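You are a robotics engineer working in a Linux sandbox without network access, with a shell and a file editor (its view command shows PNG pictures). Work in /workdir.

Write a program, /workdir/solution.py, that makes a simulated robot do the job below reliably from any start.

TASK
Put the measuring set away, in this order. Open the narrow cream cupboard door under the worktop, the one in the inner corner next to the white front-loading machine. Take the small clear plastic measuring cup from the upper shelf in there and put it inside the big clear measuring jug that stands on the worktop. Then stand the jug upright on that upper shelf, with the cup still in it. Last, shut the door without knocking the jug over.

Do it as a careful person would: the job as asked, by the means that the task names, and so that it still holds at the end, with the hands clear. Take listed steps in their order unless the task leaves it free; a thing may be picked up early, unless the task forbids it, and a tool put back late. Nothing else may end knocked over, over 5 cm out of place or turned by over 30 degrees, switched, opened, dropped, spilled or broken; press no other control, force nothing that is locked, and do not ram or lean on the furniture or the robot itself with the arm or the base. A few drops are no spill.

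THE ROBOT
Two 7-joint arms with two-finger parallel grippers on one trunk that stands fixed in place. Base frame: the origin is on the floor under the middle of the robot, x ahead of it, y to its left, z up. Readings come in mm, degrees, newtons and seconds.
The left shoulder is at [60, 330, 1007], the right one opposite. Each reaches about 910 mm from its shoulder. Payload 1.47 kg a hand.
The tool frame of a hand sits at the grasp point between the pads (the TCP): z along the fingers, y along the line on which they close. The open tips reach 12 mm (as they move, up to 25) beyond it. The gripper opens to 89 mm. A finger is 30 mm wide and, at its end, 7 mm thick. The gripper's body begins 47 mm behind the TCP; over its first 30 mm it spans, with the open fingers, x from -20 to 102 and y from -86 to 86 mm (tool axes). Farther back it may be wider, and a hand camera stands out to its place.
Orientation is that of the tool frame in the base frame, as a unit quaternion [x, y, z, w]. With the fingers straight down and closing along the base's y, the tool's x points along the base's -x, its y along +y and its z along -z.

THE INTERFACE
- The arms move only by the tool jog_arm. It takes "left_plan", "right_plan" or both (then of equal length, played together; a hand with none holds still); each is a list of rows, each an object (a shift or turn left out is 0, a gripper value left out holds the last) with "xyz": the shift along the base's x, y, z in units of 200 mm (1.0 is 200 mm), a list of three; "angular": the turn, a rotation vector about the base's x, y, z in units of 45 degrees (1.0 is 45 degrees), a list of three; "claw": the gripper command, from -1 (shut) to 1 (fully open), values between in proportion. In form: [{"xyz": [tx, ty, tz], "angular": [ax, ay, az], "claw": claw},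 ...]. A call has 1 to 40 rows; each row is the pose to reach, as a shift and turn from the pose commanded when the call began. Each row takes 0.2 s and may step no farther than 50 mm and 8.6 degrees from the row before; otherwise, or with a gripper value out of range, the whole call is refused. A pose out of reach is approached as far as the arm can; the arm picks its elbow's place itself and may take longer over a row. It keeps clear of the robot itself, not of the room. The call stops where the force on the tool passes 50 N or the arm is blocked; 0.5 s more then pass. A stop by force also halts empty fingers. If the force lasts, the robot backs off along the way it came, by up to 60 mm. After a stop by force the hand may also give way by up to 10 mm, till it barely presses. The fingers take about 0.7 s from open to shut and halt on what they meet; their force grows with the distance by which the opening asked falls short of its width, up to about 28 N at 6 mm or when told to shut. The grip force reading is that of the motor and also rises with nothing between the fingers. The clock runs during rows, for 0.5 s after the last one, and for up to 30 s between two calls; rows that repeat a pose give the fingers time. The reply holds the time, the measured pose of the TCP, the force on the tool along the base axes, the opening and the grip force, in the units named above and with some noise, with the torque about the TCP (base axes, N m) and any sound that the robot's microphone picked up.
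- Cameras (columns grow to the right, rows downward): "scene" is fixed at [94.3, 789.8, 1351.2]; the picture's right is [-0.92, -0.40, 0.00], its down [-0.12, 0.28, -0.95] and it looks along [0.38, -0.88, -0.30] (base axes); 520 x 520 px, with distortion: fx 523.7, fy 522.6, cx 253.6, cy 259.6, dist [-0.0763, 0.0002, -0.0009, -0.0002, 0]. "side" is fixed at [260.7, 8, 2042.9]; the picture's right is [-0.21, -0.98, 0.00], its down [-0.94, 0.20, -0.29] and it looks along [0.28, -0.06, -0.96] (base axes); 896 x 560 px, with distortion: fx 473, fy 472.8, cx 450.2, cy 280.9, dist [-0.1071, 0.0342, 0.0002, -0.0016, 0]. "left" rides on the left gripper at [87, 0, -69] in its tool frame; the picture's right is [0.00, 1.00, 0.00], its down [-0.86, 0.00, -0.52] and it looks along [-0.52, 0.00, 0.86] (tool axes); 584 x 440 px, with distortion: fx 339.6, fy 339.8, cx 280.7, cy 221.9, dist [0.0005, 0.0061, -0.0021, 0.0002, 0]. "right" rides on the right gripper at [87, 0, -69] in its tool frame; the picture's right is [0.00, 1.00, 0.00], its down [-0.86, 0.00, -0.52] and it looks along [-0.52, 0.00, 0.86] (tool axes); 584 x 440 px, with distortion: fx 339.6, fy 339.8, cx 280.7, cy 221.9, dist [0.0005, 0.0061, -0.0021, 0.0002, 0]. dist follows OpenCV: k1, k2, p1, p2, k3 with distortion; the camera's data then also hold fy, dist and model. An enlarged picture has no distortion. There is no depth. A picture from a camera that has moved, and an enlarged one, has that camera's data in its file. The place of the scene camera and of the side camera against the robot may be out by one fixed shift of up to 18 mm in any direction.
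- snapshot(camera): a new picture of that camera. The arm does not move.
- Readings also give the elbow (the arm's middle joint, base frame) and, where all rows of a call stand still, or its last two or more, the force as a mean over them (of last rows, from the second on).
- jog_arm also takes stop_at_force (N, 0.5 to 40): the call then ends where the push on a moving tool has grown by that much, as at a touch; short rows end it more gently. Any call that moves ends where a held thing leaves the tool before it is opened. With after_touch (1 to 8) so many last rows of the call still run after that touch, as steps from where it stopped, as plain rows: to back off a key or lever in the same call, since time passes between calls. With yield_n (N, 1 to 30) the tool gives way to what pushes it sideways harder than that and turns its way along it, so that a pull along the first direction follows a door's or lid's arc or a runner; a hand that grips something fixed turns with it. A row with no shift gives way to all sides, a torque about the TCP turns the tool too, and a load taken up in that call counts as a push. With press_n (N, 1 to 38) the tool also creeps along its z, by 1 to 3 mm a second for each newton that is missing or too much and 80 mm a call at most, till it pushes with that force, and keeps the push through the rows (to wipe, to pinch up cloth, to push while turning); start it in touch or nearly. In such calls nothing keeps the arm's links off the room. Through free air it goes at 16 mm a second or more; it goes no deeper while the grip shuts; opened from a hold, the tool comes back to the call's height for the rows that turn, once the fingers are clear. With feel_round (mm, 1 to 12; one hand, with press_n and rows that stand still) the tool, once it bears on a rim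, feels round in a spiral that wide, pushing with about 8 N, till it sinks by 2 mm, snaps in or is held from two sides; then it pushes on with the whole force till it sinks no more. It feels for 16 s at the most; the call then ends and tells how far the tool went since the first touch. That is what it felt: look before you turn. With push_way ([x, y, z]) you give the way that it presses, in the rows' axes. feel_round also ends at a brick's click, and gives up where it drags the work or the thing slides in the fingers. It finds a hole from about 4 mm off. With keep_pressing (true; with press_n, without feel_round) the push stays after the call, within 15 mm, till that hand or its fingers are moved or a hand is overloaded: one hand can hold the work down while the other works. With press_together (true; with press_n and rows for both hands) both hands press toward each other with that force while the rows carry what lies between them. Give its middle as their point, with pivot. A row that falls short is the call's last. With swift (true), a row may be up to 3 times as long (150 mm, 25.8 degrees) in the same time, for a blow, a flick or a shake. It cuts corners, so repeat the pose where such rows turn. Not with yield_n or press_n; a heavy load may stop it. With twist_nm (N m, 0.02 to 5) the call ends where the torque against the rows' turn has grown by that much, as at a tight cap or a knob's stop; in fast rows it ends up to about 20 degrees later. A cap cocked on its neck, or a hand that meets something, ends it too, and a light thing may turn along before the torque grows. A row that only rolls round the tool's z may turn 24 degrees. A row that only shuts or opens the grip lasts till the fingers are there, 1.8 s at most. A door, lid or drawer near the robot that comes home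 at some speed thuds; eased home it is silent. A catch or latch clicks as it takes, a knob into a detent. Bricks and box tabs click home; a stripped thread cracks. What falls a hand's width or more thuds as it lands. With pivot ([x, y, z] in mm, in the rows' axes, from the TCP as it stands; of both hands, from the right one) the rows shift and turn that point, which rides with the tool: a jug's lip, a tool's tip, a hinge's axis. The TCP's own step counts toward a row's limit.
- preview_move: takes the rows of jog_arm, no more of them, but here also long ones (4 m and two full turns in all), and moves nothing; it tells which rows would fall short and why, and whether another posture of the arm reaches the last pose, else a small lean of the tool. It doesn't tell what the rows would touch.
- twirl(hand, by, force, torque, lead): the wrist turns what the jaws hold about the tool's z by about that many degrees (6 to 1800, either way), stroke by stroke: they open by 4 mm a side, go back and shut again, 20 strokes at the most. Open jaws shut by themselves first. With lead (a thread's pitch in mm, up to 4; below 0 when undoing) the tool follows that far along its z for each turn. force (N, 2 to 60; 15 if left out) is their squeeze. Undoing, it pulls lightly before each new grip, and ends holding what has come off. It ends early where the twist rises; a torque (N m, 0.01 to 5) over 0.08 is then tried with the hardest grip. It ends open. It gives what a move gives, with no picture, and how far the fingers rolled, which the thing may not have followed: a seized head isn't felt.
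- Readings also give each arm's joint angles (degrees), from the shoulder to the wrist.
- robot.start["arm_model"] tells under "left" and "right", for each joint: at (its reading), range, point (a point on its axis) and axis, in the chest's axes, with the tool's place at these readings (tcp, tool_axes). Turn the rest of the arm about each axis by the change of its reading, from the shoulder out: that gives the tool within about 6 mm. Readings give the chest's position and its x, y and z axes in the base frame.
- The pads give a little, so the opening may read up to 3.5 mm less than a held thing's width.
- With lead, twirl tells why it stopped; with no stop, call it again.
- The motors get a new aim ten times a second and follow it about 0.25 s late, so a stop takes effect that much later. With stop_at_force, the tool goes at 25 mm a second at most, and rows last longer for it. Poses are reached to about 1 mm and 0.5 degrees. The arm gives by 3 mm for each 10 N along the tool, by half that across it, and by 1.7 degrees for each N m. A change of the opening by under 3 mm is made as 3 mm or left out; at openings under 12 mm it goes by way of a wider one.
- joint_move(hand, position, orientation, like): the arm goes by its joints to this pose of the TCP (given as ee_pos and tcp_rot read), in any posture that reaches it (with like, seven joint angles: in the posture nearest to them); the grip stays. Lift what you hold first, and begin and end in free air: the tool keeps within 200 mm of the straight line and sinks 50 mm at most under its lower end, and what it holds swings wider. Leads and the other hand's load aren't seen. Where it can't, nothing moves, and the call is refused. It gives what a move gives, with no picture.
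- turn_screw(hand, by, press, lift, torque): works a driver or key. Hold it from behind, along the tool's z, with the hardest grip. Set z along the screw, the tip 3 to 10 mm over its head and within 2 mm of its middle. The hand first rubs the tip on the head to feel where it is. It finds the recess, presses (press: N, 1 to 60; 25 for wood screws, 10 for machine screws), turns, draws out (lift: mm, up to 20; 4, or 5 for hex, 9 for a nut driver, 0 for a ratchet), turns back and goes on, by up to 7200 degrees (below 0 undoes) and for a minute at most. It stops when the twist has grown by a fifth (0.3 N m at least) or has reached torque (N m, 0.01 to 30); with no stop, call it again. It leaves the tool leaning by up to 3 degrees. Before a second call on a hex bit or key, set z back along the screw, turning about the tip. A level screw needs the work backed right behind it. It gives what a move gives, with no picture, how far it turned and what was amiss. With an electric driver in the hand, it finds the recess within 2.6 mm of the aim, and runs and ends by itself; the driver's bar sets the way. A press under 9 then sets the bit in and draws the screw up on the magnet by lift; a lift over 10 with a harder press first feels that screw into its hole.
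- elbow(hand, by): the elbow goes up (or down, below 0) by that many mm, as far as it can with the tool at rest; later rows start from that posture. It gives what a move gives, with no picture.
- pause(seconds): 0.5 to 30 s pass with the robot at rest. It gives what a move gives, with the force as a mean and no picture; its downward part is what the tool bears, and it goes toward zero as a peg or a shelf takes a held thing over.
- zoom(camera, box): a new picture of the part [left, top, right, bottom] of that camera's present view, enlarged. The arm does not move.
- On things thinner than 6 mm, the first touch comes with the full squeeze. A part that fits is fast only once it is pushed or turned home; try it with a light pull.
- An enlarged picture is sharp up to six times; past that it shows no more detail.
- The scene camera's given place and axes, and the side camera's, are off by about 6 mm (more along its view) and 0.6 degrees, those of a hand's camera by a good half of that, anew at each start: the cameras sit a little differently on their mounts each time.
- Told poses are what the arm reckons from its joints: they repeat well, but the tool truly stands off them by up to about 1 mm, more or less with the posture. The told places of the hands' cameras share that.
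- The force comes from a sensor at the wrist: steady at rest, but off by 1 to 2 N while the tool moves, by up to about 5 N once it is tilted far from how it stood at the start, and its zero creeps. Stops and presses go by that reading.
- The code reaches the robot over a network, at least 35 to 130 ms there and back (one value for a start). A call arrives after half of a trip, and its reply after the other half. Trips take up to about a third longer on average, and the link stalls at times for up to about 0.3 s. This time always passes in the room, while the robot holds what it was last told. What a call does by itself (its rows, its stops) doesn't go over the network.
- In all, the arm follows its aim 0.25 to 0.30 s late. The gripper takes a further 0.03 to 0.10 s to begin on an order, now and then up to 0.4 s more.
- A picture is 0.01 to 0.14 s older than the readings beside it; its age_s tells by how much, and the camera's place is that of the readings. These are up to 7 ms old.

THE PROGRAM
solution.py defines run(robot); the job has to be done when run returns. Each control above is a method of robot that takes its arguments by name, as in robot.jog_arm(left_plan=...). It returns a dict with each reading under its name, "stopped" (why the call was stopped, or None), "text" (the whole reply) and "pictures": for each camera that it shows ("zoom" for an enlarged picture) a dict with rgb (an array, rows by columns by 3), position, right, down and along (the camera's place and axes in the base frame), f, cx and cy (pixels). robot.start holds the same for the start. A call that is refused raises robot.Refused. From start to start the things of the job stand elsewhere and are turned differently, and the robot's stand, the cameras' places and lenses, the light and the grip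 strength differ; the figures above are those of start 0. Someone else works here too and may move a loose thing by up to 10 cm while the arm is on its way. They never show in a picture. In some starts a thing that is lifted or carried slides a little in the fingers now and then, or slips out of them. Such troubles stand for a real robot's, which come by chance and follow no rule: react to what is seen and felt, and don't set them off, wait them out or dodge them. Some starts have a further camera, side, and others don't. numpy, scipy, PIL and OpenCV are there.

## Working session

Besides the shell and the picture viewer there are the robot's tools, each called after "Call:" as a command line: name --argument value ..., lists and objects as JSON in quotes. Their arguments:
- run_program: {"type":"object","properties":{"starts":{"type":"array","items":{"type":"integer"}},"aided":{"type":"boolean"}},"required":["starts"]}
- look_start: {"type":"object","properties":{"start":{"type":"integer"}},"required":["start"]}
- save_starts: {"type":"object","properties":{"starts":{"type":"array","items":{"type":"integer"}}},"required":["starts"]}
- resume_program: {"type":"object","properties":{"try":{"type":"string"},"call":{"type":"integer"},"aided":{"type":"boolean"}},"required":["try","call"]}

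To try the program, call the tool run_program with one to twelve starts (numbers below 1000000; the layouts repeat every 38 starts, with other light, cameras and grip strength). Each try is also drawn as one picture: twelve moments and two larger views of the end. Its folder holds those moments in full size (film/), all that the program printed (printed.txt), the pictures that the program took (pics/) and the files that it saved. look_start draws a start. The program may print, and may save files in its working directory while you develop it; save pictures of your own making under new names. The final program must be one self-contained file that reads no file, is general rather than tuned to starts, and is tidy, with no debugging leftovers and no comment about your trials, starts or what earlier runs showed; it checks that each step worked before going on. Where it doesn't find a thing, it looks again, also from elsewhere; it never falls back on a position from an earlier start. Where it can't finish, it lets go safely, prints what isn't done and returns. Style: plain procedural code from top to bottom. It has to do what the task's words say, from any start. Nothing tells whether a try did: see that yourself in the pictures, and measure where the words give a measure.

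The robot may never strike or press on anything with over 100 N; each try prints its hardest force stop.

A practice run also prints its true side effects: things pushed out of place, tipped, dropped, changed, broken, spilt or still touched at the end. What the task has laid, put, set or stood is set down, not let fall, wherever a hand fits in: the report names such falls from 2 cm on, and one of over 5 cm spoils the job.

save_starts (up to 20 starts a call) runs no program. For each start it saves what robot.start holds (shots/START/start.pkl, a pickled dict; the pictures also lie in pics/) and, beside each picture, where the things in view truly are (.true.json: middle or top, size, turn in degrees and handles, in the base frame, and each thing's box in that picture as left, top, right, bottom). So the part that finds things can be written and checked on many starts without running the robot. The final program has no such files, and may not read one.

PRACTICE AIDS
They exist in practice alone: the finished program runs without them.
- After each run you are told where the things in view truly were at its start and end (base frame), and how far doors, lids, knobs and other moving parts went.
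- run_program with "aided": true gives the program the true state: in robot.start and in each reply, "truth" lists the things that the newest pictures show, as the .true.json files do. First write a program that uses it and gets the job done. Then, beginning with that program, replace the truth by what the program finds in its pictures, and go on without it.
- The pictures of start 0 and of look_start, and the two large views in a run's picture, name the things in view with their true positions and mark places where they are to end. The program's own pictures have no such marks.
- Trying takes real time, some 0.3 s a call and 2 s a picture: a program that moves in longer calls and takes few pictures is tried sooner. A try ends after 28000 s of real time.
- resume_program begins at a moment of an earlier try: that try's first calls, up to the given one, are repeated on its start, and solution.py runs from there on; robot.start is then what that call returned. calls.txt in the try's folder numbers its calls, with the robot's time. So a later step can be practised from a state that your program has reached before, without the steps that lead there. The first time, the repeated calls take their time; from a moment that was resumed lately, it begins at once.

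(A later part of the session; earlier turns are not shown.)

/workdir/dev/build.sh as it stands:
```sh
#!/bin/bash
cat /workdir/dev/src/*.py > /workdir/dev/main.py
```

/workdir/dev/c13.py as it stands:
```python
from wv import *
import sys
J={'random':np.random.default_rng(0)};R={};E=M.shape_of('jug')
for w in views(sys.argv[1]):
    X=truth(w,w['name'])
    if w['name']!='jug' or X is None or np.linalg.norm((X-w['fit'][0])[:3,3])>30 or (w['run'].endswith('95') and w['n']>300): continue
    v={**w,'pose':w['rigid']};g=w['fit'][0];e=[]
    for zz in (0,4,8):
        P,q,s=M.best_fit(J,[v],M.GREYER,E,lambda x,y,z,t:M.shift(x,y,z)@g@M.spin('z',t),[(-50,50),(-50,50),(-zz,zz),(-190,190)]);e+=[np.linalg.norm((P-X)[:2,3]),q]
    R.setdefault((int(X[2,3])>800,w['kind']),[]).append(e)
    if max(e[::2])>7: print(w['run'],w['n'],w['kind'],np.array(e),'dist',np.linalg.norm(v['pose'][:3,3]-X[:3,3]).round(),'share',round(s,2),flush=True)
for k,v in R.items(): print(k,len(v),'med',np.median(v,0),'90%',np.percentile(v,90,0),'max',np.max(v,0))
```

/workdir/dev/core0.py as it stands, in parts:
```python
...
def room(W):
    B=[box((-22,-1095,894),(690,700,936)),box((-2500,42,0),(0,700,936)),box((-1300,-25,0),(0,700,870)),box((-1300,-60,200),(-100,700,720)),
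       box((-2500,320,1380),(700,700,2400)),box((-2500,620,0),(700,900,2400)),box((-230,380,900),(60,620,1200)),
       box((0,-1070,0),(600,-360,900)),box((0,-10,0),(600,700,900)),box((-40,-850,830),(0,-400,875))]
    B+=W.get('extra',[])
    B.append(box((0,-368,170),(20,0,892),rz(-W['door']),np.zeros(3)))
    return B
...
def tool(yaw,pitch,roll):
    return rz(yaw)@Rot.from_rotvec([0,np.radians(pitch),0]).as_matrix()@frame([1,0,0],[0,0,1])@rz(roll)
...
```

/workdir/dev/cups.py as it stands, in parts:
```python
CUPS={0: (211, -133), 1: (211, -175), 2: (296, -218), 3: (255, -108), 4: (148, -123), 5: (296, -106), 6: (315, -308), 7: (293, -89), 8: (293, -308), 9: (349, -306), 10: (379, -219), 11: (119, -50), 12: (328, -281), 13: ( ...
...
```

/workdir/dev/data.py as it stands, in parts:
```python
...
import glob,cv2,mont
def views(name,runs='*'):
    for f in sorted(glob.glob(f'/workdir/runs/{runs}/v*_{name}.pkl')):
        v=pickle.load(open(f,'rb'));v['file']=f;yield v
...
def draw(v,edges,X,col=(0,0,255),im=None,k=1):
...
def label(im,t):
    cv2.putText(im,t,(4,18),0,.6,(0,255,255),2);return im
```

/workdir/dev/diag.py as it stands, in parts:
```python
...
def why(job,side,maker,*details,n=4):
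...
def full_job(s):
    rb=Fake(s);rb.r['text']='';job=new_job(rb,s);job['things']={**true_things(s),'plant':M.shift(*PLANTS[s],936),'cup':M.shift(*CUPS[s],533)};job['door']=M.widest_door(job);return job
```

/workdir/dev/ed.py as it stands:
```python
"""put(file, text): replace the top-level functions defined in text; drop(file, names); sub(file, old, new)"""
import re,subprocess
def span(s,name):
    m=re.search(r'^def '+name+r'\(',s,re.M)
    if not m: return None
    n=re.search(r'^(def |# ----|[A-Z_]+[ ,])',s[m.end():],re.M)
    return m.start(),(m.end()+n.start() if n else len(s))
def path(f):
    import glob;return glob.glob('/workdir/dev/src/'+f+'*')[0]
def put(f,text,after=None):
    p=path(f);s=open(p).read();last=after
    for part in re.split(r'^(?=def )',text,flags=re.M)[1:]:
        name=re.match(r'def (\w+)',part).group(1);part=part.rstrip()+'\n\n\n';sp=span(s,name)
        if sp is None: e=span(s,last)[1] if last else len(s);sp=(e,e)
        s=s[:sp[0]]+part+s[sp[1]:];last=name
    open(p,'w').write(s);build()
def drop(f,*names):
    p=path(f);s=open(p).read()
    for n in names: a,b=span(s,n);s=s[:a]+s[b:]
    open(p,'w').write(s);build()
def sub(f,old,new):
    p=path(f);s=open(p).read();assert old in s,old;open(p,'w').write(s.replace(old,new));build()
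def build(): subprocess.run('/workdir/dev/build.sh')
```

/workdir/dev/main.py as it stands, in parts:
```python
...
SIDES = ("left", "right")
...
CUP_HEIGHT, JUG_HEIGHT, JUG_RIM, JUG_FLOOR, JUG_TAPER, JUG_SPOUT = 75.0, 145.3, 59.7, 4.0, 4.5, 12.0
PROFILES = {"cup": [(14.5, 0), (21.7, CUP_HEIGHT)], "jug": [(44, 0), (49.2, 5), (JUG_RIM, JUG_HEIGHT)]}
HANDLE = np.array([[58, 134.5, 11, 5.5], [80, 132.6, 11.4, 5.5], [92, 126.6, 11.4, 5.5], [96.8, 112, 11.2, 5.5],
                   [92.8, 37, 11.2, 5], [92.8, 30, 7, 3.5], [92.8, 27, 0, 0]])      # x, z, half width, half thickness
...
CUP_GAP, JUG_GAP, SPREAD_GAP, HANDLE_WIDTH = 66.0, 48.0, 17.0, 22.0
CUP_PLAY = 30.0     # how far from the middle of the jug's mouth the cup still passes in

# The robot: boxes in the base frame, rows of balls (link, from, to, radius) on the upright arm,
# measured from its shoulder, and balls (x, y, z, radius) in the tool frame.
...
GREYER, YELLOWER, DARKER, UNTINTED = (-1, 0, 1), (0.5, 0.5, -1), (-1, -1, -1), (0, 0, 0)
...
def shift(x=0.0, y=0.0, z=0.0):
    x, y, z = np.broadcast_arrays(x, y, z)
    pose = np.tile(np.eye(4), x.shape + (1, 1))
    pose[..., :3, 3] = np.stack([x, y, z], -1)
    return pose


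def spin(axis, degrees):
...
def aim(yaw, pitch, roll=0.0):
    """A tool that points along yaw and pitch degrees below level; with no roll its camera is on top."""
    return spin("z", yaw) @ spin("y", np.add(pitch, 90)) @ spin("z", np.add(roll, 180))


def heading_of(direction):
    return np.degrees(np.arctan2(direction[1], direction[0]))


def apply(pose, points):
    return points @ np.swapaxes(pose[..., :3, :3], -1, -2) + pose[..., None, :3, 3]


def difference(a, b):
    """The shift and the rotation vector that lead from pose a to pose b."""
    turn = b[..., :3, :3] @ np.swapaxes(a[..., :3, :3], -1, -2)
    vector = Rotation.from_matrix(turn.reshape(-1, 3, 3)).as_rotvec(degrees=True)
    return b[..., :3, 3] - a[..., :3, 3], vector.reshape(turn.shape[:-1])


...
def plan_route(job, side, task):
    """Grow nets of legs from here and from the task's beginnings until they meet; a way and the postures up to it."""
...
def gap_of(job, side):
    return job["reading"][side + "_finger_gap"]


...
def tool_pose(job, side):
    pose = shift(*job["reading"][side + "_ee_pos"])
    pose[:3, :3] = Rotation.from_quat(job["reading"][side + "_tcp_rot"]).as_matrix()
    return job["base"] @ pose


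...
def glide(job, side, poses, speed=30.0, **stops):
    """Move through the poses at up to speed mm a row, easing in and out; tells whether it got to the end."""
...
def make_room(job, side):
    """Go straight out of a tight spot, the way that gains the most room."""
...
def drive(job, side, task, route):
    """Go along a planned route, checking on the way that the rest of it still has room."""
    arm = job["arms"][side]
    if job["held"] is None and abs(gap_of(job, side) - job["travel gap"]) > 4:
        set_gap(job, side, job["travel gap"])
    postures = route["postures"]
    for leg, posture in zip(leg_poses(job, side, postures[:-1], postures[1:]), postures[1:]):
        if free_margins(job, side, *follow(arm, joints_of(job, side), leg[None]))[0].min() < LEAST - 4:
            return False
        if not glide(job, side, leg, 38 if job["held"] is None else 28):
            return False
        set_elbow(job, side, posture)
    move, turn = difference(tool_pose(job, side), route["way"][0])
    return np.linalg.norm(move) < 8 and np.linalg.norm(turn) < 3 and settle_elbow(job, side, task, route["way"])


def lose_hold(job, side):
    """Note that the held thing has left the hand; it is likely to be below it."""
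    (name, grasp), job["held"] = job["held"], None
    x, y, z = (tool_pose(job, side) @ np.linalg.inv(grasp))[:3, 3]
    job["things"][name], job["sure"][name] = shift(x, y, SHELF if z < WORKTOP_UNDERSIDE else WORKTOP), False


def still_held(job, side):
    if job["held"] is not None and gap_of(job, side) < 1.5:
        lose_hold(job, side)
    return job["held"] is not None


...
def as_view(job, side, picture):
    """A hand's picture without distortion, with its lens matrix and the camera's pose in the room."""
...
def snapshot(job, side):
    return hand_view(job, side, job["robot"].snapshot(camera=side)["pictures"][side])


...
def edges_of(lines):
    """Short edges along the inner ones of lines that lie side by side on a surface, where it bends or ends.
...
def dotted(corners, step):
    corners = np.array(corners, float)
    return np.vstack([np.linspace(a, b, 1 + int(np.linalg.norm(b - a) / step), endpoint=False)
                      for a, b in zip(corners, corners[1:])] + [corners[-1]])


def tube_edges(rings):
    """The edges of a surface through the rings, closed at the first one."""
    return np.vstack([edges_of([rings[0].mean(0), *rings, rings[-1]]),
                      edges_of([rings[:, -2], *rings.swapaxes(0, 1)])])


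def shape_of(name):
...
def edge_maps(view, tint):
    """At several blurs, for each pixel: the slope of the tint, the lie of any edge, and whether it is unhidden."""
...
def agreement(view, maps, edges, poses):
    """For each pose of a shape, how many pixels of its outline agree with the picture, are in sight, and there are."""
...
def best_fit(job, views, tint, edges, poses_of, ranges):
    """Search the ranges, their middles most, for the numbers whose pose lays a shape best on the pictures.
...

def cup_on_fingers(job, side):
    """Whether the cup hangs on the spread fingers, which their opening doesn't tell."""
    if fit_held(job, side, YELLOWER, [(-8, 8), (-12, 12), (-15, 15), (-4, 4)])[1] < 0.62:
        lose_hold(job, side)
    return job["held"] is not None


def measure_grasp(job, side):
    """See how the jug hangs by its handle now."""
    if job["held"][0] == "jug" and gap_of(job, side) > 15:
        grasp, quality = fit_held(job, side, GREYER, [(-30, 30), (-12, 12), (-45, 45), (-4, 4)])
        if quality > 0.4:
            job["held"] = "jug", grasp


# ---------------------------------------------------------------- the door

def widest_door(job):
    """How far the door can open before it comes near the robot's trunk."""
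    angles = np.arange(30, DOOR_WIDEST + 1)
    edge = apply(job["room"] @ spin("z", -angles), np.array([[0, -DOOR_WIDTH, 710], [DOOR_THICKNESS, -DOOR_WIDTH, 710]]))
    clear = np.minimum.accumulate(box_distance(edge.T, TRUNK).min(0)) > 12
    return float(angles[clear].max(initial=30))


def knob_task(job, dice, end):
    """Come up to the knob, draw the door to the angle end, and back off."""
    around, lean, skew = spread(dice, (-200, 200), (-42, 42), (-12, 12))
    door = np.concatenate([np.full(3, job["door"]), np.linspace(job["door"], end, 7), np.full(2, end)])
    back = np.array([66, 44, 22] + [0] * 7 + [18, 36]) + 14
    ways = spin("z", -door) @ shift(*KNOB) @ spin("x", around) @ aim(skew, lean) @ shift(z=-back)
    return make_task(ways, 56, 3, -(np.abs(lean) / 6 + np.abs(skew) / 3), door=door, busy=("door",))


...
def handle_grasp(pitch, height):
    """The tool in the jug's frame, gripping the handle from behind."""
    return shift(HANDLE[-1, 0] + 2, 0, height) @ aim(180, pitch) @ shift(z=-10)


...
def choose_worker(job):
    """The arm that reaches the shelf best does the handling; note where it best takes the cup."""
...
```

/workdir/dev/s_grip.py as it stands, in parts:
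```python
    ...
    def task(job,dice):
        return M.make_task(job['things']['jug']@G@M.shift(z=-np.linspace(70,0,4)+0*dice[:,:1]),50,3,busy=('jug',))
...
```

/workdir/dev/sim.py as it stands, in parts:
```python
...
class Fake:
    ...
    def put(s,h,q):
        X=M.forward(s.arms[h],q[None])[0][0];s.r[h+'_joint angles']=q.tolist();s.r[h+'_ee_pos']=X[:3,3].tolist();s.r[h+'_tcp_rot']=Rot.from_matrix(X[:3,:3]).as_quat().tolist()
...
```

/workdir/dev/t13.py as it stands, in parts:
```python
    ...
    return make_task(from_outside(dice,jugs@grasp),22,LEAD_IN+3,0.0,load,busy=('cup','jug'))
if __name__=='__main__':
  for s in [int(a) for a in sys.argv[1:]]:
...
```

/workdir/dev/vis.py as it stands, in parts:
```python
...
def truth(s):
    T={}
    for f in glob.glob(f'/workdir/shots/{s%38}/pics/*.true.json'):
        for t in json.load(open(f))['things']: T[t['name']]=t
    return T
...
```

```bash
cd /workdir/dev; grep -n "mounts" sim.py; python - <<'E'
s=open('wv.py').read()
s=s.replace("M.as_view(j,j['start']['pictures'][h])['pose']","told(j,h)")
s=s.replace("def views(","def told(j,h):\n    p=j['start']['pictures'][h];X=M.shift(*p['position']);X[:3,:3]=np.transpose([p[k] for k in('right','down','along')]);return j['base']@X\ndef views(")
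s=s.replace("K=j['mounts'][h]@C[h]","K=j['mounts'][h]@C[h] if 'mounts' in j else j['cameras'][h]")
open('wv.py','w').write(s)
E
(python c13.py '029_*' > o1.txt &) ; python c13.py '028_*'; sleep 60; cat o1.txt
```

```text
38:exec('''def old_swing(arm, joints, amounts, steps=4):
44:        ahead = joints + free * amounts[:, None] / steps
028_start10 4 snapshot [8.39 0.57 8.29 0.57 8.33 0.57] dist 784.0 share 1.0
028_start11 220 snapshot [2.87 0.75 4.78 0.97 7.03 0.99] dist 434.0 share 1.0
028_start13 234 zoom [6.1  0.82 6.49 0.87 7.34 0.9 ] dist 448.0 share 0.96
028_start15 184 zoom [8.27 0.67 8.86 0.68 9.99 0.69] dist 495.0 share 1.0
028_start3 6 snapshot [13.08  0.62 13.07  0.62 12.31  0.62] dist 766.0 share 1.0
028_start3 7 zoom [11.61  0.7  11.23  0.71 10.41  0.72] dist 766.0 share 1.0
028_start37 132 snapshot [7.09 0.84 6.94 0.85 7.17 0.85] dist 443.0 share 0.51
028_start6 5 snapshot [7.24 0.72 7.25 0.72 7.06 0.72] dist 726.0 share 1.0
(True, 'snapshot') 76 med [1.47 0.74 1.45 0.75 1.35 0.75] 90% [3.26 0.97 2.98 0.97 2.91 0.97] max [13.08  1.31 13.07  1.34 12.31  1.34]
(True, 'zoom') 13 med [2.91 0.75 2.77 0.75 2.8  0.76] 90% [6.12 0.88 6.08 0.88 5.94 0.88] max [11.61  0.94 11.23  0.94 10.41  0.94]
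(False, 'snapshot') 12 med [2.93 0.75 4.49 0.85 5.   0.89] 90% [5.19 0.86 6.31 0.96 7.   0.97] max [7.09 0.87 6.94 0.97 7.17 0.99]
(False, 'zoom') 10 med [2.86 0.77 3.91 0.82 4.38 0.87] 90% [6.31 0.84 6.72 0.87 7.6  0.91] max [8.27 0.86 8.86 0.87 9.99 0.94]
029_start100 5 snapshot [11.25  0.55 11.55  0.55 11.53  0.55] dist 674.0 share 1.0
029_start100 6 zoom [9.45 0.7  9.41 0.7  9.66 0.7 ] dist 674.0 share 1.0
029_start101 5 snapshot [8.19 0.62 8.31 0.62 7.92 0.62] dist 803.0 share 1.0
029_start101 153 snapshot [5.2  0.75 4.46 0.98 8.23 1.02] dist 454.0 share 1.0
029_start103 79 snapshot [4.45 0.59 4.4  0.64 9.63 0.73] dist 226.0 share 0.71
029_start103 199 snapshot [8.82 0.48 8.7  0.49 8.96 0.57] dist 234.0 share 0.72
029_start104 89 snapshot [ 3.51  0.52 10.18  0.69  9.79  0.68] dist 227.0 share 0.75
029_start108 6 snapshot [10.6   0.73 10.47  0.73 10.34  0.73] dist 698.0 share 1.0
029_start108 7 zoom [8.33 0.86 8.02 0.87 6.71 0.91] dist 698.0 share 1.0
029_start108 54 snapshot [6.56 0.61 7.04 0.66 7.12 0.67] dist 226.0 share 0.71
029_start78 53 snapshot [15.28  0.39 13.99  0.45 13.91  0.46] dist 218.0 share 0.92
029_start90 56 snapshot [1.55 0.46 1.35 0.47 7.25 0.55] dist 327.0 share 1.0
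029_start90 60 snapshot [8.43 0.42 9.73 0.53 8.54 0.49] dist 222.0 share 0.74
029_start90 158 snapshot [9.67 0.46 6.29 0.53 9.56 0.58] dist 230.0 share 0.8
029_start90 180 snapshot [2.94 0.77 2.92 0.77 7.73 0.82] dist 360.0 share 0.96
029_start94 5 snapshot [12.67  0.35 12.63  0.35 12.7   0.35] dist 785.0 share 1.0
029_start94 55 snapshot [8.11 0.53 8.09 0.53 0.67 0.75] dist 251.0 share 0.23
029_start94 83 snapshot [0.79 0.5  5.3  0.59 7.83 0.64] dist 325.0 share 1.0
029_start94 87 snapshot [9.8  0.56 9.72 0.56 9.35 0.56] dist 222.0 share 0.74
029_start94 249 zoom [6.87 0.84 7.06 0.84 6.76 0.84] dist 454.0 share 1.0
029_start95 164 snapshot [ 1.69  0.4  11.93  0.51 12.02  0.51] dist 215.0 share 0.86
029_start95 279 snapshot [1.24 0.41 8.43 0.42 9.28 0.42] dist 217.0 share 0.9
029_start99 126 snapshot [1.98 0.77 6.99 0.77 7.29 0.75] dist 222.0 share 0.68
029_start99 242 snapshot [ 5.01  0.56  7.76  0.76 11.53  0.91] dist 476.0 share 0.49
```

```bash
cd /workdir/dev; cat >> wv.py <<'E'
def held_truth(t,base,tool):
    c,h=M.apply(base,np.array([t['centre'],t['handles'][0]],float));u=(h-c)/np.linalg.norm(h-c);y=tool[:3,1]-u*(u@tool[:3,1]);y/=np.linalg.norm(y)
    best=None
    for s in (1,-1):
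        X=np.eye(4);X[:3,:3]=np.c_[u,s*y,np.cross(u,s*y)];X[:3,3]=(c+h)/2;X=X@M.spin('y',np.degrees(np.arctan2(6.9,79.7)))@M.shift(-55.05,0,-76.05)
        e=abs(np.degrees(np.arccos(X[2,2]))-t['tilt'])
        if best is None or e<best[0]: best=e,X
    return best[1]
def held_views(pat):
    for w in views(pat,'fit_held'):
        if w['held'][0]=='jug':
            w['X']=held_truth(w['truth']['measuring jug'],np.linalg.inv(w['room']),w['tool']);w['pose']=w['rigid'];yield w
E
python - <<'E'
from wv import *
import data,cv2
E=M.shape_of('jug');W=list(held_views('02[5689]_*'));print(len(W));pickle.dump(W,open('held.pkl','wb'))
for w in W:
    g=np.linalg.inv(w['X'])@w['tool']@M.shift(z=10);g0=w['held'][1]@M.shift(z=10)
    p=lambda g:np.array([g[0,3],g[1,3],g[2,3],np.degrees(np.arctan2(-g[2,2],-g[0,2])),np.degrees(np.arcsin(g[1,2]))]).round()
    if np.abs(p(g)-p(g0)).max()>9: print(w['run'],w['n'],p(g0),p(g))
ims=[data.label(data.draw(w,E,w['X']),w['run']+' '+str(w['n'])) for w in W if (w['run'],w['n']) in (('029_start95',175),('029_start95',183),('029_start108',69)) or w['run']=='029_start92'][:4]
cv2.imwrite('m1.png',np.vstack([np.hstack(ims[i:i+2]) for i in range(0,4,2)]))
E
```

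```text
83
028_start11 100 [84.  0. 58. -6.  0.] [ 84.  -0.  58. -16.   1.]
028_start7 116 [87. -0. 65.  6. -0.] [87.  1. 64. 19. -0.]
029_start108 69 [95. -0. 65. 10.  0.] [ 75.   5. 135. -11.   2.]
029_start108 94 [95. -0. 65. 10.  0.] [ 97.  -7. 121. -65. -31.]
029_start108 99 [92. -0. 43. 25. -0.] [103.   9.  38.  74.  35.]
029_start95 175 [ 95.   0.  44. -15.   0.] [ 81.  -0.  71. -16.   0.]
029_start95 183 [ 93.  -0.  71. -16.  -2.] [ 81.   1.  71. -11.   4.]
029_start95 384 [ 95.   0.  44. -15.   0.] [ 85.  -0.  44. -12.   1.]
029_start95 601 [ 95.   0.  44. -15.   0.] [ 84.  -1.  44. -19.  -2.]
```

View /workdir/dev/m1.png

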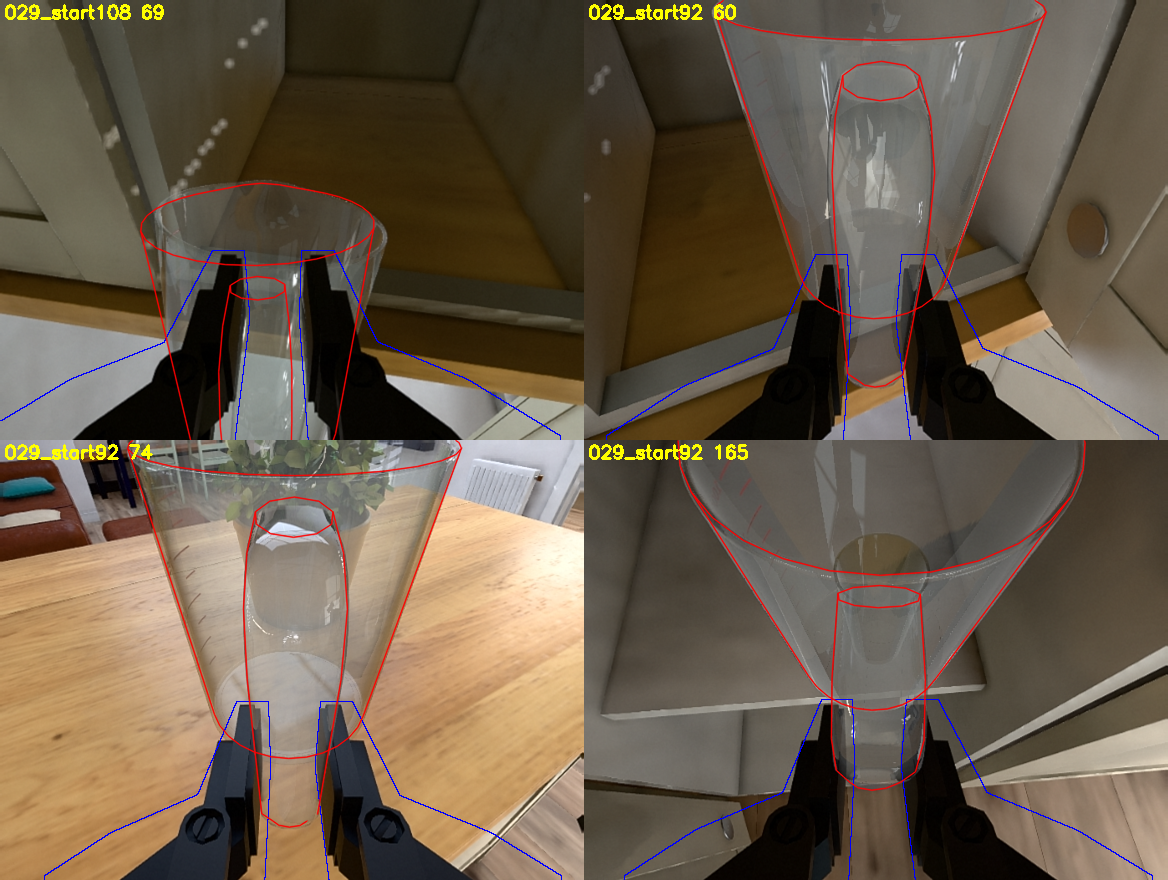

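```bash
cd /workdir/dev; cat > c14.py <<'E'
from wv import *
W=[w for w in pickle.load(open('held.pkl','rb')) if not(w['run'].endswith('108') and w['n']>70)]
around=np.linspace(0,360,33)
def ring(r,z):
    l=(M.spin('z',around)@M.shift(r,0,z))[...,:3,3];return M.edges_of([l.mean(0),l,l])
def wall(d):
    radii,heights=M.dotted([(49.2-d,5),(M.JUG_RIM-d,M.JUG_HEIGHT)],20).T[:,:,None];r=(M.spin('z',around)@M.shift(radii,0,heights))[...,:3,3]
    return M.edges_of([r[:,-2],*r.swapaxes(0,1)])
if __name__=='__main__':
  Ms=[M.edge_maps(w,M.GREYER)[2] for w in W]
  def sc(E):
    o=[]
    for keep in ([1,1,0,0,1],[0,0,1,1,1]):
        r=np.array([M.agreement(w,m*np.float32(keep),E,w['X'][None])[:,0] for w,m in zip(W,Ms)]);o.append(r[:,0].sum()/r[:,1].sum())
    return np.array(o)
  for d in range(-3,12): print('wall',d,sc(wall(d)))
  for z in (0,4,8): print('ring',z,*[f'{r}:{sc(ring(r,z))}' for r in (40,42,44,46,48,50)])
  for z in (141,143,145,147): print('rim',z,*[f'{r}:{sc(ring(r,z))}' for r in (54,56,58,60,62)])
E
python c14.py
```

```text
wall -3 [0.09 0.08]
wall -2 [0.19 0.23]
wall -1 [0.21 0.36]
wall 0 [0.12 0.32]
wall 1 [0.07 0.27]
wall 2 [0.12 0.29]
wall 3 [0.17 0.28]
wall 4 [0.16 0.26]
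wall 5 [0.12 0.23]
wall 6 [0.09 0.18]
wall 7 [0.07 0.14]
wall 8 [0.06 0.11]
wall 9 [0.06 0.09]
wall 10 [0.05 0.08]
wall 11 [0.04 0.07]
ring 0 40:[0.03 0.02] 42:[0.05 0.03] 44:[0.06 0.05] 46:[0.09 0.08] 48:[0.12 0.13] 50:[0.13 0.15]
ring 4 40:[0.03 0.01] 42:[0.04 0.03] 44:[0.05 0.08] 46:[0.1  0.13] 48:[0.14 0.16] 50:[0.12 0.12]
ring 8 40:[0.06 0.05] 42:[0.06 0.07] 44:[0.05 0.08] 46:[0.06 0.08] 48:[0.08 0.07] 50:[0.09 0.06]
rim 141 54:[-0.02  0.03] 56:[-0.01  0.04] 58:[0.02 0.02] 60:[0.02 0.02] 62:[0.04 0.  ]
rim 143 54:[-0.03  0.07] 56:[-0.04  0.12] 58:[-0.01  0.11] 60:[0.02 0.08] 62:[0.03 0.04]
rim 145 54:[-0.04  0.06] 56:[-0.04  0.1 ] 58:[-0.04  0.19] 60:[-0.01  0.23] 62:[0.04 0.15]
rim 147 54:[-0.    0.02] 56:[0.   0.03] 58:[-0.    0.04] 60:[-0.03  0.06] 62:[-0.04  0.09]
```

```bash
cd /workdir/dev; cat > c15.py <<'E'
from c14 import *
import sys,time
J={'random':np.random.default_rng(0)}
old=M.shape_of('jug')
M.PROFILES['jug']=[(45,0),(50.2,5),(60.7,M.JUG_HEIGHT)];big=M.shape_of('jug')
S={'old':old,'big':big,'in':np.vstack([big,wall(3.5)]),'in+floor':np.vstack([big,wall(3.5),ring(47.5,3)])}
def fit(w,E,grasp):
    pads=grasp@M.shift(z=10);x0,_,z0=pads[:3,3];p0=M.heading_of(-pads[[0,2],2])
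    return M.best_fit(J,[w],M.GREYER,E,lambda x,z,p,yaw,roll:w['tool']@np.linalg.inv(M.shift((x0+x).clip(70,108),0,(z0+z).clip(20,140))@M.aim(180+yaw,p0+p,roll)@M.shift(z=-10)),[(-25,25),(-95,95),(-60,60),(-5,5),(-4,4)])
rng=np.random.default_rng(1)
for k in sys.argv[2:]:
    R=[];t=time.time()
    for w in W:
        g=w['held'][1]
        if sys.argv[1]=='far': g=M.handle_grasp(rng.uniform(-10,35),rng.uniform(44,110))
        P,q,s=fit(w,S[k],g);pts=np.array([[0,0,0.],[0,0,145]]);e=np.linalg.norm(M.apply(P,pts)-M.apply(w['X'],pts),axis=1).max()
        R.append([e,np.linalg.norm(M.difference(P,w['X'])[1]),q,s])
        if e>14: print('  ',k,w['run'],w['n'],np.array(R[-1]))
    print(k,'med',np.median(R,0),'90',np.percentile(R,90,0),'max',np.max(R,0),'min',np.min(R,0),round((time.time()-t)/len(W),1),flush=True)
E
(python c15.py near old in > o1.txt &) ; python c15.py near big in+floor; sleep 5; cat o1.txt
```

```text
   big 028_start17 117 [20.3   1.98  0.7   0.5 ]
   big 028_start6 73 [19.6   2.65  0.65  0.73]
   big 029_start90 84 [16.22  1.78  0.55  0.7 ]
   big 029_start92 74 [28.26  0.81  0.82  0.45]
   big 029_start95 79 [22.86  1.58  0.68  0.42]
   big 029_start95 183 [29.27  7.11  0.39  0.84]
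   big 029_start95 296 [16.19  2.1   0.7   0.45]
   big 029_start95 392 [23.47  8.74  0.65  0.5 ]
   big 029_start95 449 [19.58  2.49  0.43  0.91]
   big 029_start95 507 [27.16  6.36  0.5   0.87]
   big 029_start95 559 [15.68  3.61  0.5   0.85]
   big 029_start99 149 [16.82  1.56  0.67  0.49]
big med [2.66 1.17 0.71 0.71] 90 [16.82  3.61  0.89  0.84] max [29.27  8.74  1.01  0.91] min [0.89 0.26 0.39 0.42] 1.0
   in+floor 029_start95 183 [25.44  5.22  0.4   0.78]
in+floor med [2.22 1.08 0.61 0.75] 90 [4.86 2.19 0.7  0.8 ] max [25.44  5.22  0.82  0.85] min [1.03 0.16 0.4  0.44] 1.5
   old 028_start17 117 [17.11  1.65  0.67  0.53]
   old 029_start100 132 [18.37  5.72  0.47  0.66]
   old 029_start103 99 [20.49  4.34  0.63  0.51]
   old 029_start92 74 [28.69  1.74  0.76  0.47]
   old 029_start95 79 [14.75  3.31  0.66  0.51]
   old 029_start95 183 [37.11  8.34  0.39  0.87]
   old 029_start95 392 [25.67  4.43  0.76  0.41]
   old 029_start95 449 [14.21  3.69  0.48  0.87]
   old 029_start95 666 [21.13  2.33  0.75  0.5 ]
   old 029_start99 149 [15.97  0.92  0.75  0.46]
old med [4.46 1.3  0.7  0.7 ] 90 [14.75  3.53  0.86  0.84] max [37.11  8.34  0.94  0.87] min [1.86 0.39 0.39 0.41] 1.0
   in 029_start95 183 [25.33  4.94  0.41  0.86]
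in med [2.25 1.04 0.64 0.76] 90 [5.71 3.17 0.74 0.86] max [25.33  6.6   0.81  0.87] min [0.84 0.26 0.41 0.47] 1.3
```

```bash
cd /workdir/dev; cat > c16.py <<'E'
from c14 import *
import sys,time
J={'random':np.random.default_rng(0)}
old=M.shape_of('jug')
M.PROFILES['jug']=[(45,0),(50.2,5),(60.7,M.JUG_HEIGHT)];big=M.shape_of('jug')
S=[old,np.vstack([big,wall(3.5),ring(47.5,3)])];R={}
for w in views('02[89]_*'):
    if w['name']!='jug' or (w['run'].endswith('95') and w['n']>300): continue
    X=truth(w,'jug');v={**w,'pose':w['rigid']};g=w['guess'];e=[]
    for E in S:
        P,q,s=M.best_fit(J,[v],M.GREYER,E,lambda x,y,t:M.shift(x,y)@g@M.spin('z',t),w['ranges']);q*=min(s/.7,1)**.5
        e+=[np.linalg.norm((P-X)[:2,3]),np.linalg.norm(M.difference(P,X)[1]),q] if X is not None else [999,0,q]
    if max(e[::3])>9 or max(e[1::3])>8: print(w['run'],w['n'],w['kind'],np.array(e),flush=True)
    if min(e[::3])<30: R.setdefault((int(X[2,3])>800,w['kind']),[]).append(e)
for k,v in R.items(): print(k,len(v),'med',np.median(v,0),'90%',np.percentile(v,90,0),'min',np.min(v,0)[2::3])
E
(python c15.py far in+floor > o1.txt &) ; timeout 570 python c16.py; cat o1.txt; python - <<'E'
from c14 import *
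import data,cv2
w=[w for w in W if w['run']=='029_start95' and w['n']==183][0];print(w['truth']['measuring jug'])
cv2.imwrite('m1.png',np.hstack([w['rgb'][:,:,::-1],data.draw(w,M.shape_of('jug'),w['X'])]))
E
```

```text
028_start10 59 snapshot [ 0.48  0.09  0.84  1.26 39.23  0.61]
028_start3 6 snapshot [12.92  0.47  0.62 13.46  0.29  0.64]
028_start3 7 zoom [11.58  0.34  0.7  11.51  0.35  0.73]
029_start100 5 snapshot [11.63  1.37  0.55 11.34  0.32  0.49]
029_start100 6 zoom [9.38 0.22 0.7  9.89 0.37 0.51]
029_start101 109 snapshot [ 2.93 15.83  0.56  3.07 16.92  0.4 ]
029_start108 6 snapshot [10.78  1.06  0.73 11.02  1.15  0.79]
029_start78 53 snapshot [12.5  11.46  0.38  3.84  0.16  0.39]
029_start78 63 snapshot [999.     0.     0.27 999.     0.     0.31]
029_start78 64 zoom [999.     0.     0.23 999.     0.     0.24]
029_start78 67 snapshot [999.     0.     0.26 999.     0.     0.24]
029_start78 68 zoom [999.     0.     0.25 999.     0.     0.21]
029_start78 70 snapshot [999.     0.     0.26 999.     0.     0.22]
029_start78 71 zoom [999.     0.     0.19 999.     0.     0.16]
029_start78 74 snapshot [999.     0.     0.33 999.     0.     0.28]
029_start78 75 zoom [999.     0.     0.31 999.     0.     0.22]
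029_start78 78 snapshot [999.     0.     0.28 999.     0.     0.26]
029_start78 79 zoom [999.     0.     0.19 999.     0.     0.16]
029_start78 82 snapshot [999.     0.     0.3  999.     0.     0.24]
029_start78 83 zoom [999.     0.     0.29 999.     0.     0.17]
029_start78 87 snapshot [999.     0.     0.32 999.     0.     0.31]
029_start78 88 zoom [999.     0.     0.26 999.     0.     0.21]
029_start94 5 snapshot [12.68 83.62  0.35  7.38  3.15  0.48]
029_start94 87 snapshot [9.5  0.31 0.56 1.06 0.61 0.55]
   in+floor 029_start95 183 [25.36  5.04  0.4   0.79]
in+floor med [2.44 1.05 0.61 0.75] 90 [4.97 2.21 0.7  0.8 ] max [25.36  5.04  0.83  0.85] min [0.95 0.26 0.4  0.42] 1.5
{'name': 'measuring jug', 'centre': [613.0, -242.0, 1090.0], 'size': [173.0, 120.0, 145.0], 'yaw': 97.0, 'tilt': 5, 'foot_top_z': [1009.0, 1172.0], 'handles': [[603.0, -162.0, 1090.0]]}
```

View /workdir/dev/m1.png

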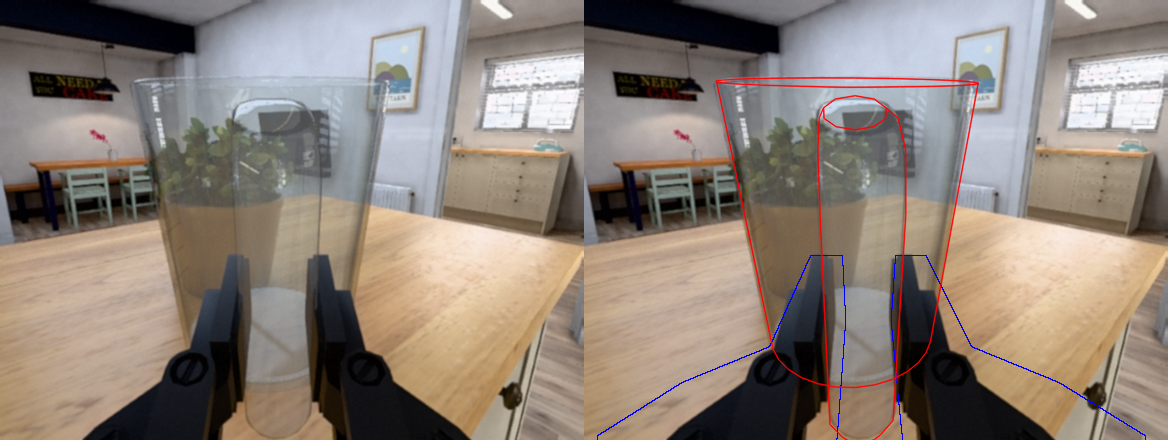

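```bash
cd /workdir/dev; python - <<'E'
from ed import *
put('45','''
def shape_of(name, close_by=False):
    """The edges of the cup or the jug; from close by, the jug also shows its floor and both faces of its wall."""
    around = np.linspace(0, 360, 33)
    radii, heights = dotted(PROFILES[name], 20 if name == "jug" else 12).T[:, :, None]
    if name == "cup":
        return tube_edges((spin("z", around) @ shift(radii, 0, heights))[..., :3, 3])
    radii = radii + JUG_SPOUT * (heights / JUG_HEIGHT) ** 6 * np.exp(-((around - 180) / 18) ** 2)
    outer, inner = ((spin("z", around) @ shift(radii + more, 0, heights))[..., :3, 3] for more in (close_by, -3.5))
    x, z, wide, thick = dotted(HANDLE[::-1], 16).T[:, :, None]
    oval = np.linspace(0, 2 * np.pi, 11)
    sections = shift(x, 0, z) @ spin("y", heading_of([np.gradient(z, axis=0), np.gradient(x, axis=0)]))
    edges = [tube_edges(outer), tube_edges((sections @ shift(thick * np.cos(oval), wide * np.sin(oval)))[..., :3, 3])]
    if close_by:
        floor = (spin("z", around) @ shift(47.5, 0, JUG_FLOOR - 1))[:, :3, 3]
        edges += [edges_of([inner[:, -2], *inner.swapaxes(0, 1)]), edges_of([floor.mean(0), floor, floor])]
    return np.vstack(edges)
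''')
drop('48','fit_held','cup_on_fingers','measure_grasp')
put('48','''
def cup_on_fingers(job, side):
    """Whether the cup hangs on the spread fingers, which their opening doesn't tell."""
    pads, from_pads = tool_pose(job, side) @ shift(z=10), shift(z=-10) @ np.linalg.inv(job["held"][1])
    _, quality, _ = best_fit(job, [snapshot(job, side)], YELLOWER, shape_of("cup"), lambda x, z, sag, skew:
                             pads @ shift(x, 0, z) @ spin("y", sag) @ spin("x", skew) @ from_pads,
                             [(-8, 8), (-12, 12), (-15, 15), (-4, 4)])
    if quality < 0.62:
        lose_hold(job, side)
    return job["held"] is not None


def slippage(grasp, other):
    """How far the jug's foot or mouth lies apart between two grasps."""
    ends = apply(np.linalg.inv([grasp, other]), np.array([[0, 0, 0], [0, 0, JUG_HEIGHT]]))
    return np.linalg.norm(ends[0] - ends[1], axis=1).max()


def measure_grasp(job, side):
    """If the jug hangs by its handle, see how it sits in the fingers now; False if that doesn't show clearly."""
    if job["held"] is None or job["held"][0] != "jug" or gap_of(job, side) < 15:
        return True
    before, tool = job["held"][1], tool_pose(job, side)
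    (out, _, up), pitch = (before @ shift(z=10))[:3, 3], heading_of(-before[[0, 2], 2])
    pose, quality, _ = best_fit(
        job, [snapshot(job, side)], GREYER, shape_of("jug", close_by=True), lambda x, z, sag, twist, skew:
        tool @ shift(z=10) @ np.linalg.inv(shift((out + x).clip(70, 108), 0, (up + z).clip(20, 140)) @ aim(180 + twist, pitch + sag, skew)),
        [(-25, 25), (-95, 95), (-60, 60), (-5, 5), (-4, 4)])
    grasp = np.linalg.inv(pose) @ tool
    if quality > 0.46:
        job["held"] = "jug", grasp
    return quality > 0.46 or slippage(grasp, before) < SLIP
''',after='survey')
sub('10','''CUP_PLAY = 30.0     # how far from the middle of the jug's mouth the cup still passes in
''','''CUP_PLAY = 30.0     # how far from the middle of the jug's mouth the cup still passes in
SLIP = 10.0         # how far the jug may move in the fingers before its way is planned anew
''')
sub('30','''    """Go along a planned route, checking on the way that the rest of it still has room."""
    arm = job["arms"][side]
    if job["held"] is None and''','''    """Go along a planned route, checking on the way that the rest of it still has room and nothing has slid."""
    arm, held = job["arms"][side], job["held"]
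    if held is None and''')
sub('30','''        if not glide(job, side, leg, 38 if job["held"] is None else 28):
            return False
''','''        ran = glide(job, side, leg, 38 if held is None else 28)
        measure_grasp(job, side)
        if not (ran and holds_as(job, side, held)):
            return False
''')
put('30','''
def holds_as(job, side, held):
    """Whether what the hand held, if anything, still sits in it as it did."""
    return held is None or still_held(job, side) and slippage(job["held"][1], held[1]) < SLIP

def reach_with(job, side, task):
    """Bring one hand to the beginning of one of the task's ways; that way, or None."""
    held = job["held"]
    for _ in range(4 if task else 0):
        job["travel gap"] = task["gap"] if held is None else gap_of(job, side)
        make_room(job, side)
        route = plan_route(job, side, task) or plan_route(job, side, task)
        if route is None:
            return None
        job["parked"].discard(side)
        arrived = drive(job, side, task, route)
        if not holds_as(job, side, held):
            return None
        if arrived:
            return route["way"]
    return None
''',after='still_held')
E
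cat diag.py; cat h2.py; sed -n 1,36p sim.py
```

```text
from sim import *
import inspect,re
src=inspect.getsource(M.margins).replace('def margins','def parts').replace('least = np.min([','least = np.array([').replace('0.08)], 0)','0.08)])').replace('return least.reshape(postures.shape[:2])','return least.reshape((7,)+postures.shape[:2]),room.reshape(postures.shape[:2]+(-1,))')
exec(src,M.__dict__)
NAMES='room trunk other self1 self2 limit ease'.split()
def why(job,side,maker,*details,n=4):
    L=M.LEAST;M.LEAST=-500
    task=M.options_alone(job,side,maker,*details);M.LEAST=L
    if not task: print('none');return
    other=M.SIDES[side=='left'];P,l=M.parking_postures(job,job['random'].random((200,7)),other)
    job={**job,'reading':{**job['reading'],other+'_joint angles':P[np.argmax(l)]}}
    o=np.argsort(-task['room'])[:n]
    post,e=M.follow(job['arms'][side],task['begins'][o],task['ways'][o])
    p,room=M.parts(job,side,post,e,task['gap'],task['load'],task['door'],task['busy'])
    for i,k in enumerate(o):
        X=task['ways'][k,task['key']]
        print(side,round(task['room'][k]),' '.join(f'{NAMES[j]}={p[j,i].min():.0f}@{p[j,i].argmin()}' for j in range(7)),'ball',room[i].min(0).argmin(),'p',np.round(X[:3,3]).tolist(),'z',np.round(X[:3,2],2).tolist(),np.round(post[i,task['key']]).astype(int).tolist())
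from cups import *
def full_job(s):
    rb=Fake(s);rb.r['text']='';job=new_job(rb,s);job['things']={**true_things(s),'plant':M.shift(*PLANTS[s],936),'cup':M.shift(*CUPS[s],533)};job['door']=M.widest_door(job);return job
from diag import *
import sys,inspect
exec(inspect.getsource(M.options).replace('    good = room','    print(np.round(bests[3:]).astype(int).tolist()) if maker is cover_task else 0\n    good = room'),M.__dict__)
for s in map(int,sys.argv[1:]):
    job=full_job(s%38);job['random']=np.random.default_rng(s);job['sure']={};M.choose_worker(job);print(job['handy spot'][:2,3])
    M.handle_choices(job,[(10,65),(-6,55),(-15,44)],M.cover_task,0)
"""Kinematic stand-in for offline plan tests."""
import pickle,time,numpy as np,vis
import main as M
from scipy.spatial.transform import Rotation as Rot
def room_of(s):
    O,R=vis.kframe(s);X=np.eye(4);X[:3,:3]=R;X[:3,3]=O;return X
def new_job(robot,s):
    st=pickle.load(open(f'/workdir/shots/{s%38}/start.pkl','rb'))
    job={'robot':robot,'start':st,'reading':robot.start,'random':np.random.default_rng(s),'door':0.0,'things':{},'unseen':[],'held':None,'held gap':0,'travel gap':89,'parked':set(),'stock':{},'worker':None,'restaged':0,'turning over':False,'trodden':{h:[robot.start[h+'_joint angles']] for h in M.SIDES}}
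    M.set_room(job,room_of(s));return job
class Fake:
    class Refused(Exception): pass
    def __init__(s,n):
        s.start=pickle.load(open(f'/workdir/shots/{n}/start.pkl','rb'));s.arms={h:M.upright_arm(s.start,h) for h in M.SIDES};s.r=dict(s.start);s.width=0;s.calls=0
    def put(s,h,q):
        X=M.forward(s.arms[h],q[None])[0][0];s.r[h+'_joint angles']=q.tolist();s.r[h+'_ee_pos']=X[:3,3].tolist();s.r[h+'_tcp_rot']=Rot.from_matrix(X[:3,:3]).as_quat().tolist()
    def jog_arm(s,**kw):
        s.r=r=dict(s.r);s.calls+=1;r['stopped']=None
        for h in s.arms:
            if h+'_plan' not in kw: continue
            rows=kw[h+'_plan'];p=np.array(r[h+'_ee_pos']);T=Rot.from_quat(r[h+'_tcp_rot']).as_matrix()
            X=M.shift(*np.array([p+200*np.array(x.get('xyz',[0,0,0])) for x in [{}]+rows]).T);X[:,:3,:3]=[Rot.from_rotvec(45.*np.array(x.get('angular',[0,0,0])),degrees=True).as_matrix()@T for x in [{}]+rows]
            a,b=M.difference(X[:-1],X[1:]);assert len(rows)<=40 and np.linalg.norm(a,axis=1).max()<=50 and np.linalg.norm(b,axis=1).max()<=8.6
            s.put(h,M.follow(s.arms[h],np.array(r[h+'_joint angles']),X[None])[0][0,-1]);r['clock']=round(r['clock']+.2*len(rows)+.6,1)
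            if 'claw' in rows[-1]: r[h+'_finger_gap']=max(s.width,(rows[-1]['claw']+1)*44.5)
        return r
    def elbow(s,hand,by):
        s.r=dict(s.r);a=s.arms[hand];q=np.array(s.r[hand+'_joint angles']);A=np.linspace(-120,120,241);s.calls+=1
        Q=M.old_swing(a,np.tile(q,(241,1)),A)[0][:,-1];s.put(hand,Q[np.argmin(np.abs(M.elbow_height(a,Q)-M.elbow_height(a,q[None])-by+4*np.sign(by)))]);s.r['clock']+=1.1;return s.r

def true_things(s,T=None):
    T=T or vis.truth(s);B=np.linalg.inv(room_of(s));out={}
    if 'measuring jug' in T:
        j=T['measuring jug'];c=np.array(j['centre'],float);h=np.array(j['handles'][0],float)
        out['jug']=B@M.shift(c[0],c[1],936)@M.spin('z',np.degrees(np.arctan2(*(h-c)[1::-1])))@M.shift(x=-15.2)
    if 'potted thyme' in T: out['plant']=B@M.shift(*T['potted thyme']['centre'][:2],936)
```

```bash
cd /workdir/dev; cat > h3.py <<'E'
import os
os.environ['OMP_NUM_THREADS']='1'
from diag import *
import sys
for s in map(int,sys.argv[1:]):
    job=full_job(s);job['sure']={};M.choose_worker(job);h=job['worker'];print(s,CUPS[s],h,'shoulder',job['arms'][h]['points'][0].round(),'other',job['arms'][M.SIDES[h=='left']]['points'][0].round(),'door',job['door'],job['handy spot'][:2,3])
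    for hold in [(-6,55),(-15,44)]:
        print(hold,end=' ');why(job,h,M.cover_task,M.handle_grasp(*hold),0,n=1)
E
(python h3.py 9 2 > o1.txt &); python h3.py 19 10; sleep 20; cat o1.txt; python -c "
import main as M
for i,b in enumerate(M.ARM_BALLS): print(i,b.round().astype(int).tolist(),end='; ')"
```

```text
19 (388, -310) right shoulder [-279. -816. 1007.] other [-746. -350. 1007.] door 70.0 [ 160. -240.]
(-6, 55) right -17 room=-17@9 trunk=125@19 other=193@0 self1=274@19 self2=169@0 limit=44@9 ease=-3@10 ball 25 p [276.0, -278.0, 668.0] z [0.95, -0.11, -0.28] [-153, -97, 135, 41, -45, 44, -57]
(-15, 44) right -8 room=-8@9 trunk=81@19 other=180@0 self1=311@19 self2=175@0 limit=14@7 ease=13@9 ball 26 p [267.0, -273.0, 664.0] z [0.93, -0.14, -0.33] [-146, -107, 109, 41, -2, 41, -73]
10 (379, -219) right shoulder [-229. -717. 1007.] other [-696. -250. 1007.] door 70.0 [ 160. -240.]
(-6, 55) right 33 room=33@9 trunk=52@0 other=161@0 self1=281@0 self2=170@0 limit=38@7 ease=49@8 ball 27 p [253.0, -199.0, 651.0] z [0.97, -0.16, -0.17] [-137, -95, 134, 60, -47, 48, -44]
(-15, 44) right 32 room=32@9 trunk=50@0 other=160@0 self1=270@19 self2=179@0 limit=40@7 ease=66@9 ball 27 p [248.0, -216.0, 646.0] z [0.98, -0.02, -0.22] [-127, -97, 123, 77, -43, 28, -39]
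9 (349, -306) right shoulder [-229. -916. 1007.] other [-696. -450. 1007.] door 70.0 [  90. -240.]
(-6, 55) right -38 room=-38@9 trunk=135@19 other=205@0 self1=347@19 self2=162@0 limit=29@9 ease=-3@0 ball 30 p [228.0, -293.0, 658.0] z [0.98, 0.05, -0.22] [35, 104, -52, 32, -39, 48, -58]
(-15, 44) right -20 room=-20@9 trunk=95@16 other=195@0 self1=348@5 self2=164@0 limit=24@9 ease=6@0 ball 29 p [207.0, -294.0, 642.0] z [0.98, 0.06, -0.2] [40, 106, -55, 35, -36, 48, -55]
2 (296, -218) right shoulder [-429. -817. 1007.] other [-896. -350. 1007.] door 70.0 [  90. -240.]
(-6, 55) right 7 room=7@9 trunk=146@17 other=296@0 self1=344@2 self2=173@17 limit=24@9 ease=8@9 ball 31 p [161.0, -255.0, 648.0] z [0.95, 0.26, -0.15] [20, 106, -58, 33, -68, 27, -35]
(-15, 44) right 17 room=17@7 trunk=166@19 other=336@19 self1=315@19 self2=175@0 limit=50@9 ease=18@9 ball 37 p [150.0, -256.0, 641.0] z [0.95, 0.25, -0.19] [15, 97, -25, 37, -102, 37, -33]
0 [0, 0, 0, -110, 48]; 1 [0, 0, 0, -73, 48]; 2 [0, 0, 0, -37, 48]; 3 [0, 0, 0, 0, 48]; 4 [0, 0, 50, 0, 50]; 5 [1, 0, 75, 0, 50]; 6 [1, 0, 75, 50, 50]; 7 [1, 0, 75, 100, 50]; 8 [1, 0, 38, 145, 48]; 9 [1, 0, 0, 125, 47]; 10 [1, 0, 0, 162, 47]; 11 [1, 0, 0, 200, 47]; 12 [2, 25, 10, 245, 47]; 13 [2, 38, 15, 269, 47]; 14 [2, 52, 20, 293, 47]; 15 [2, 52, -25, 293, 47]; 16 [3, 52, -65, 293, 45]; 17 [3, 35, -62, 320, 45]; 18 [3, 17, -58, 348, 45]; 19 [3, 0, -55, 375, 45]; 20 [3, -10, -25, 415, 43]; 21 [3, -25, 0, 405, 42]; 22 [3, -25, 0, 437, 42]; 23 [3, -25, 0, 468, 42]; 24 [3, -25, 0, 500, 42]; 25 [4, -25, -20, 535, 36]; 26 [4, -25, -36, 565, 36]; 27 [4, -25, -52, 595, 36]; 28 [5, -25, -45, 635, 41]; 29 [5, -25, -10, 635, 41]; 30 [5, -25, 25, 635, 41]; 31 [5, -62, 10, 655, 42]; 32 [5, -101, 0, 625, 41]; 33 [5, -101, 0, 657, 41]; 34 [5, -101, 0, 688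, 41]; 35 [5, -101, 0, 720, 41]; 
```

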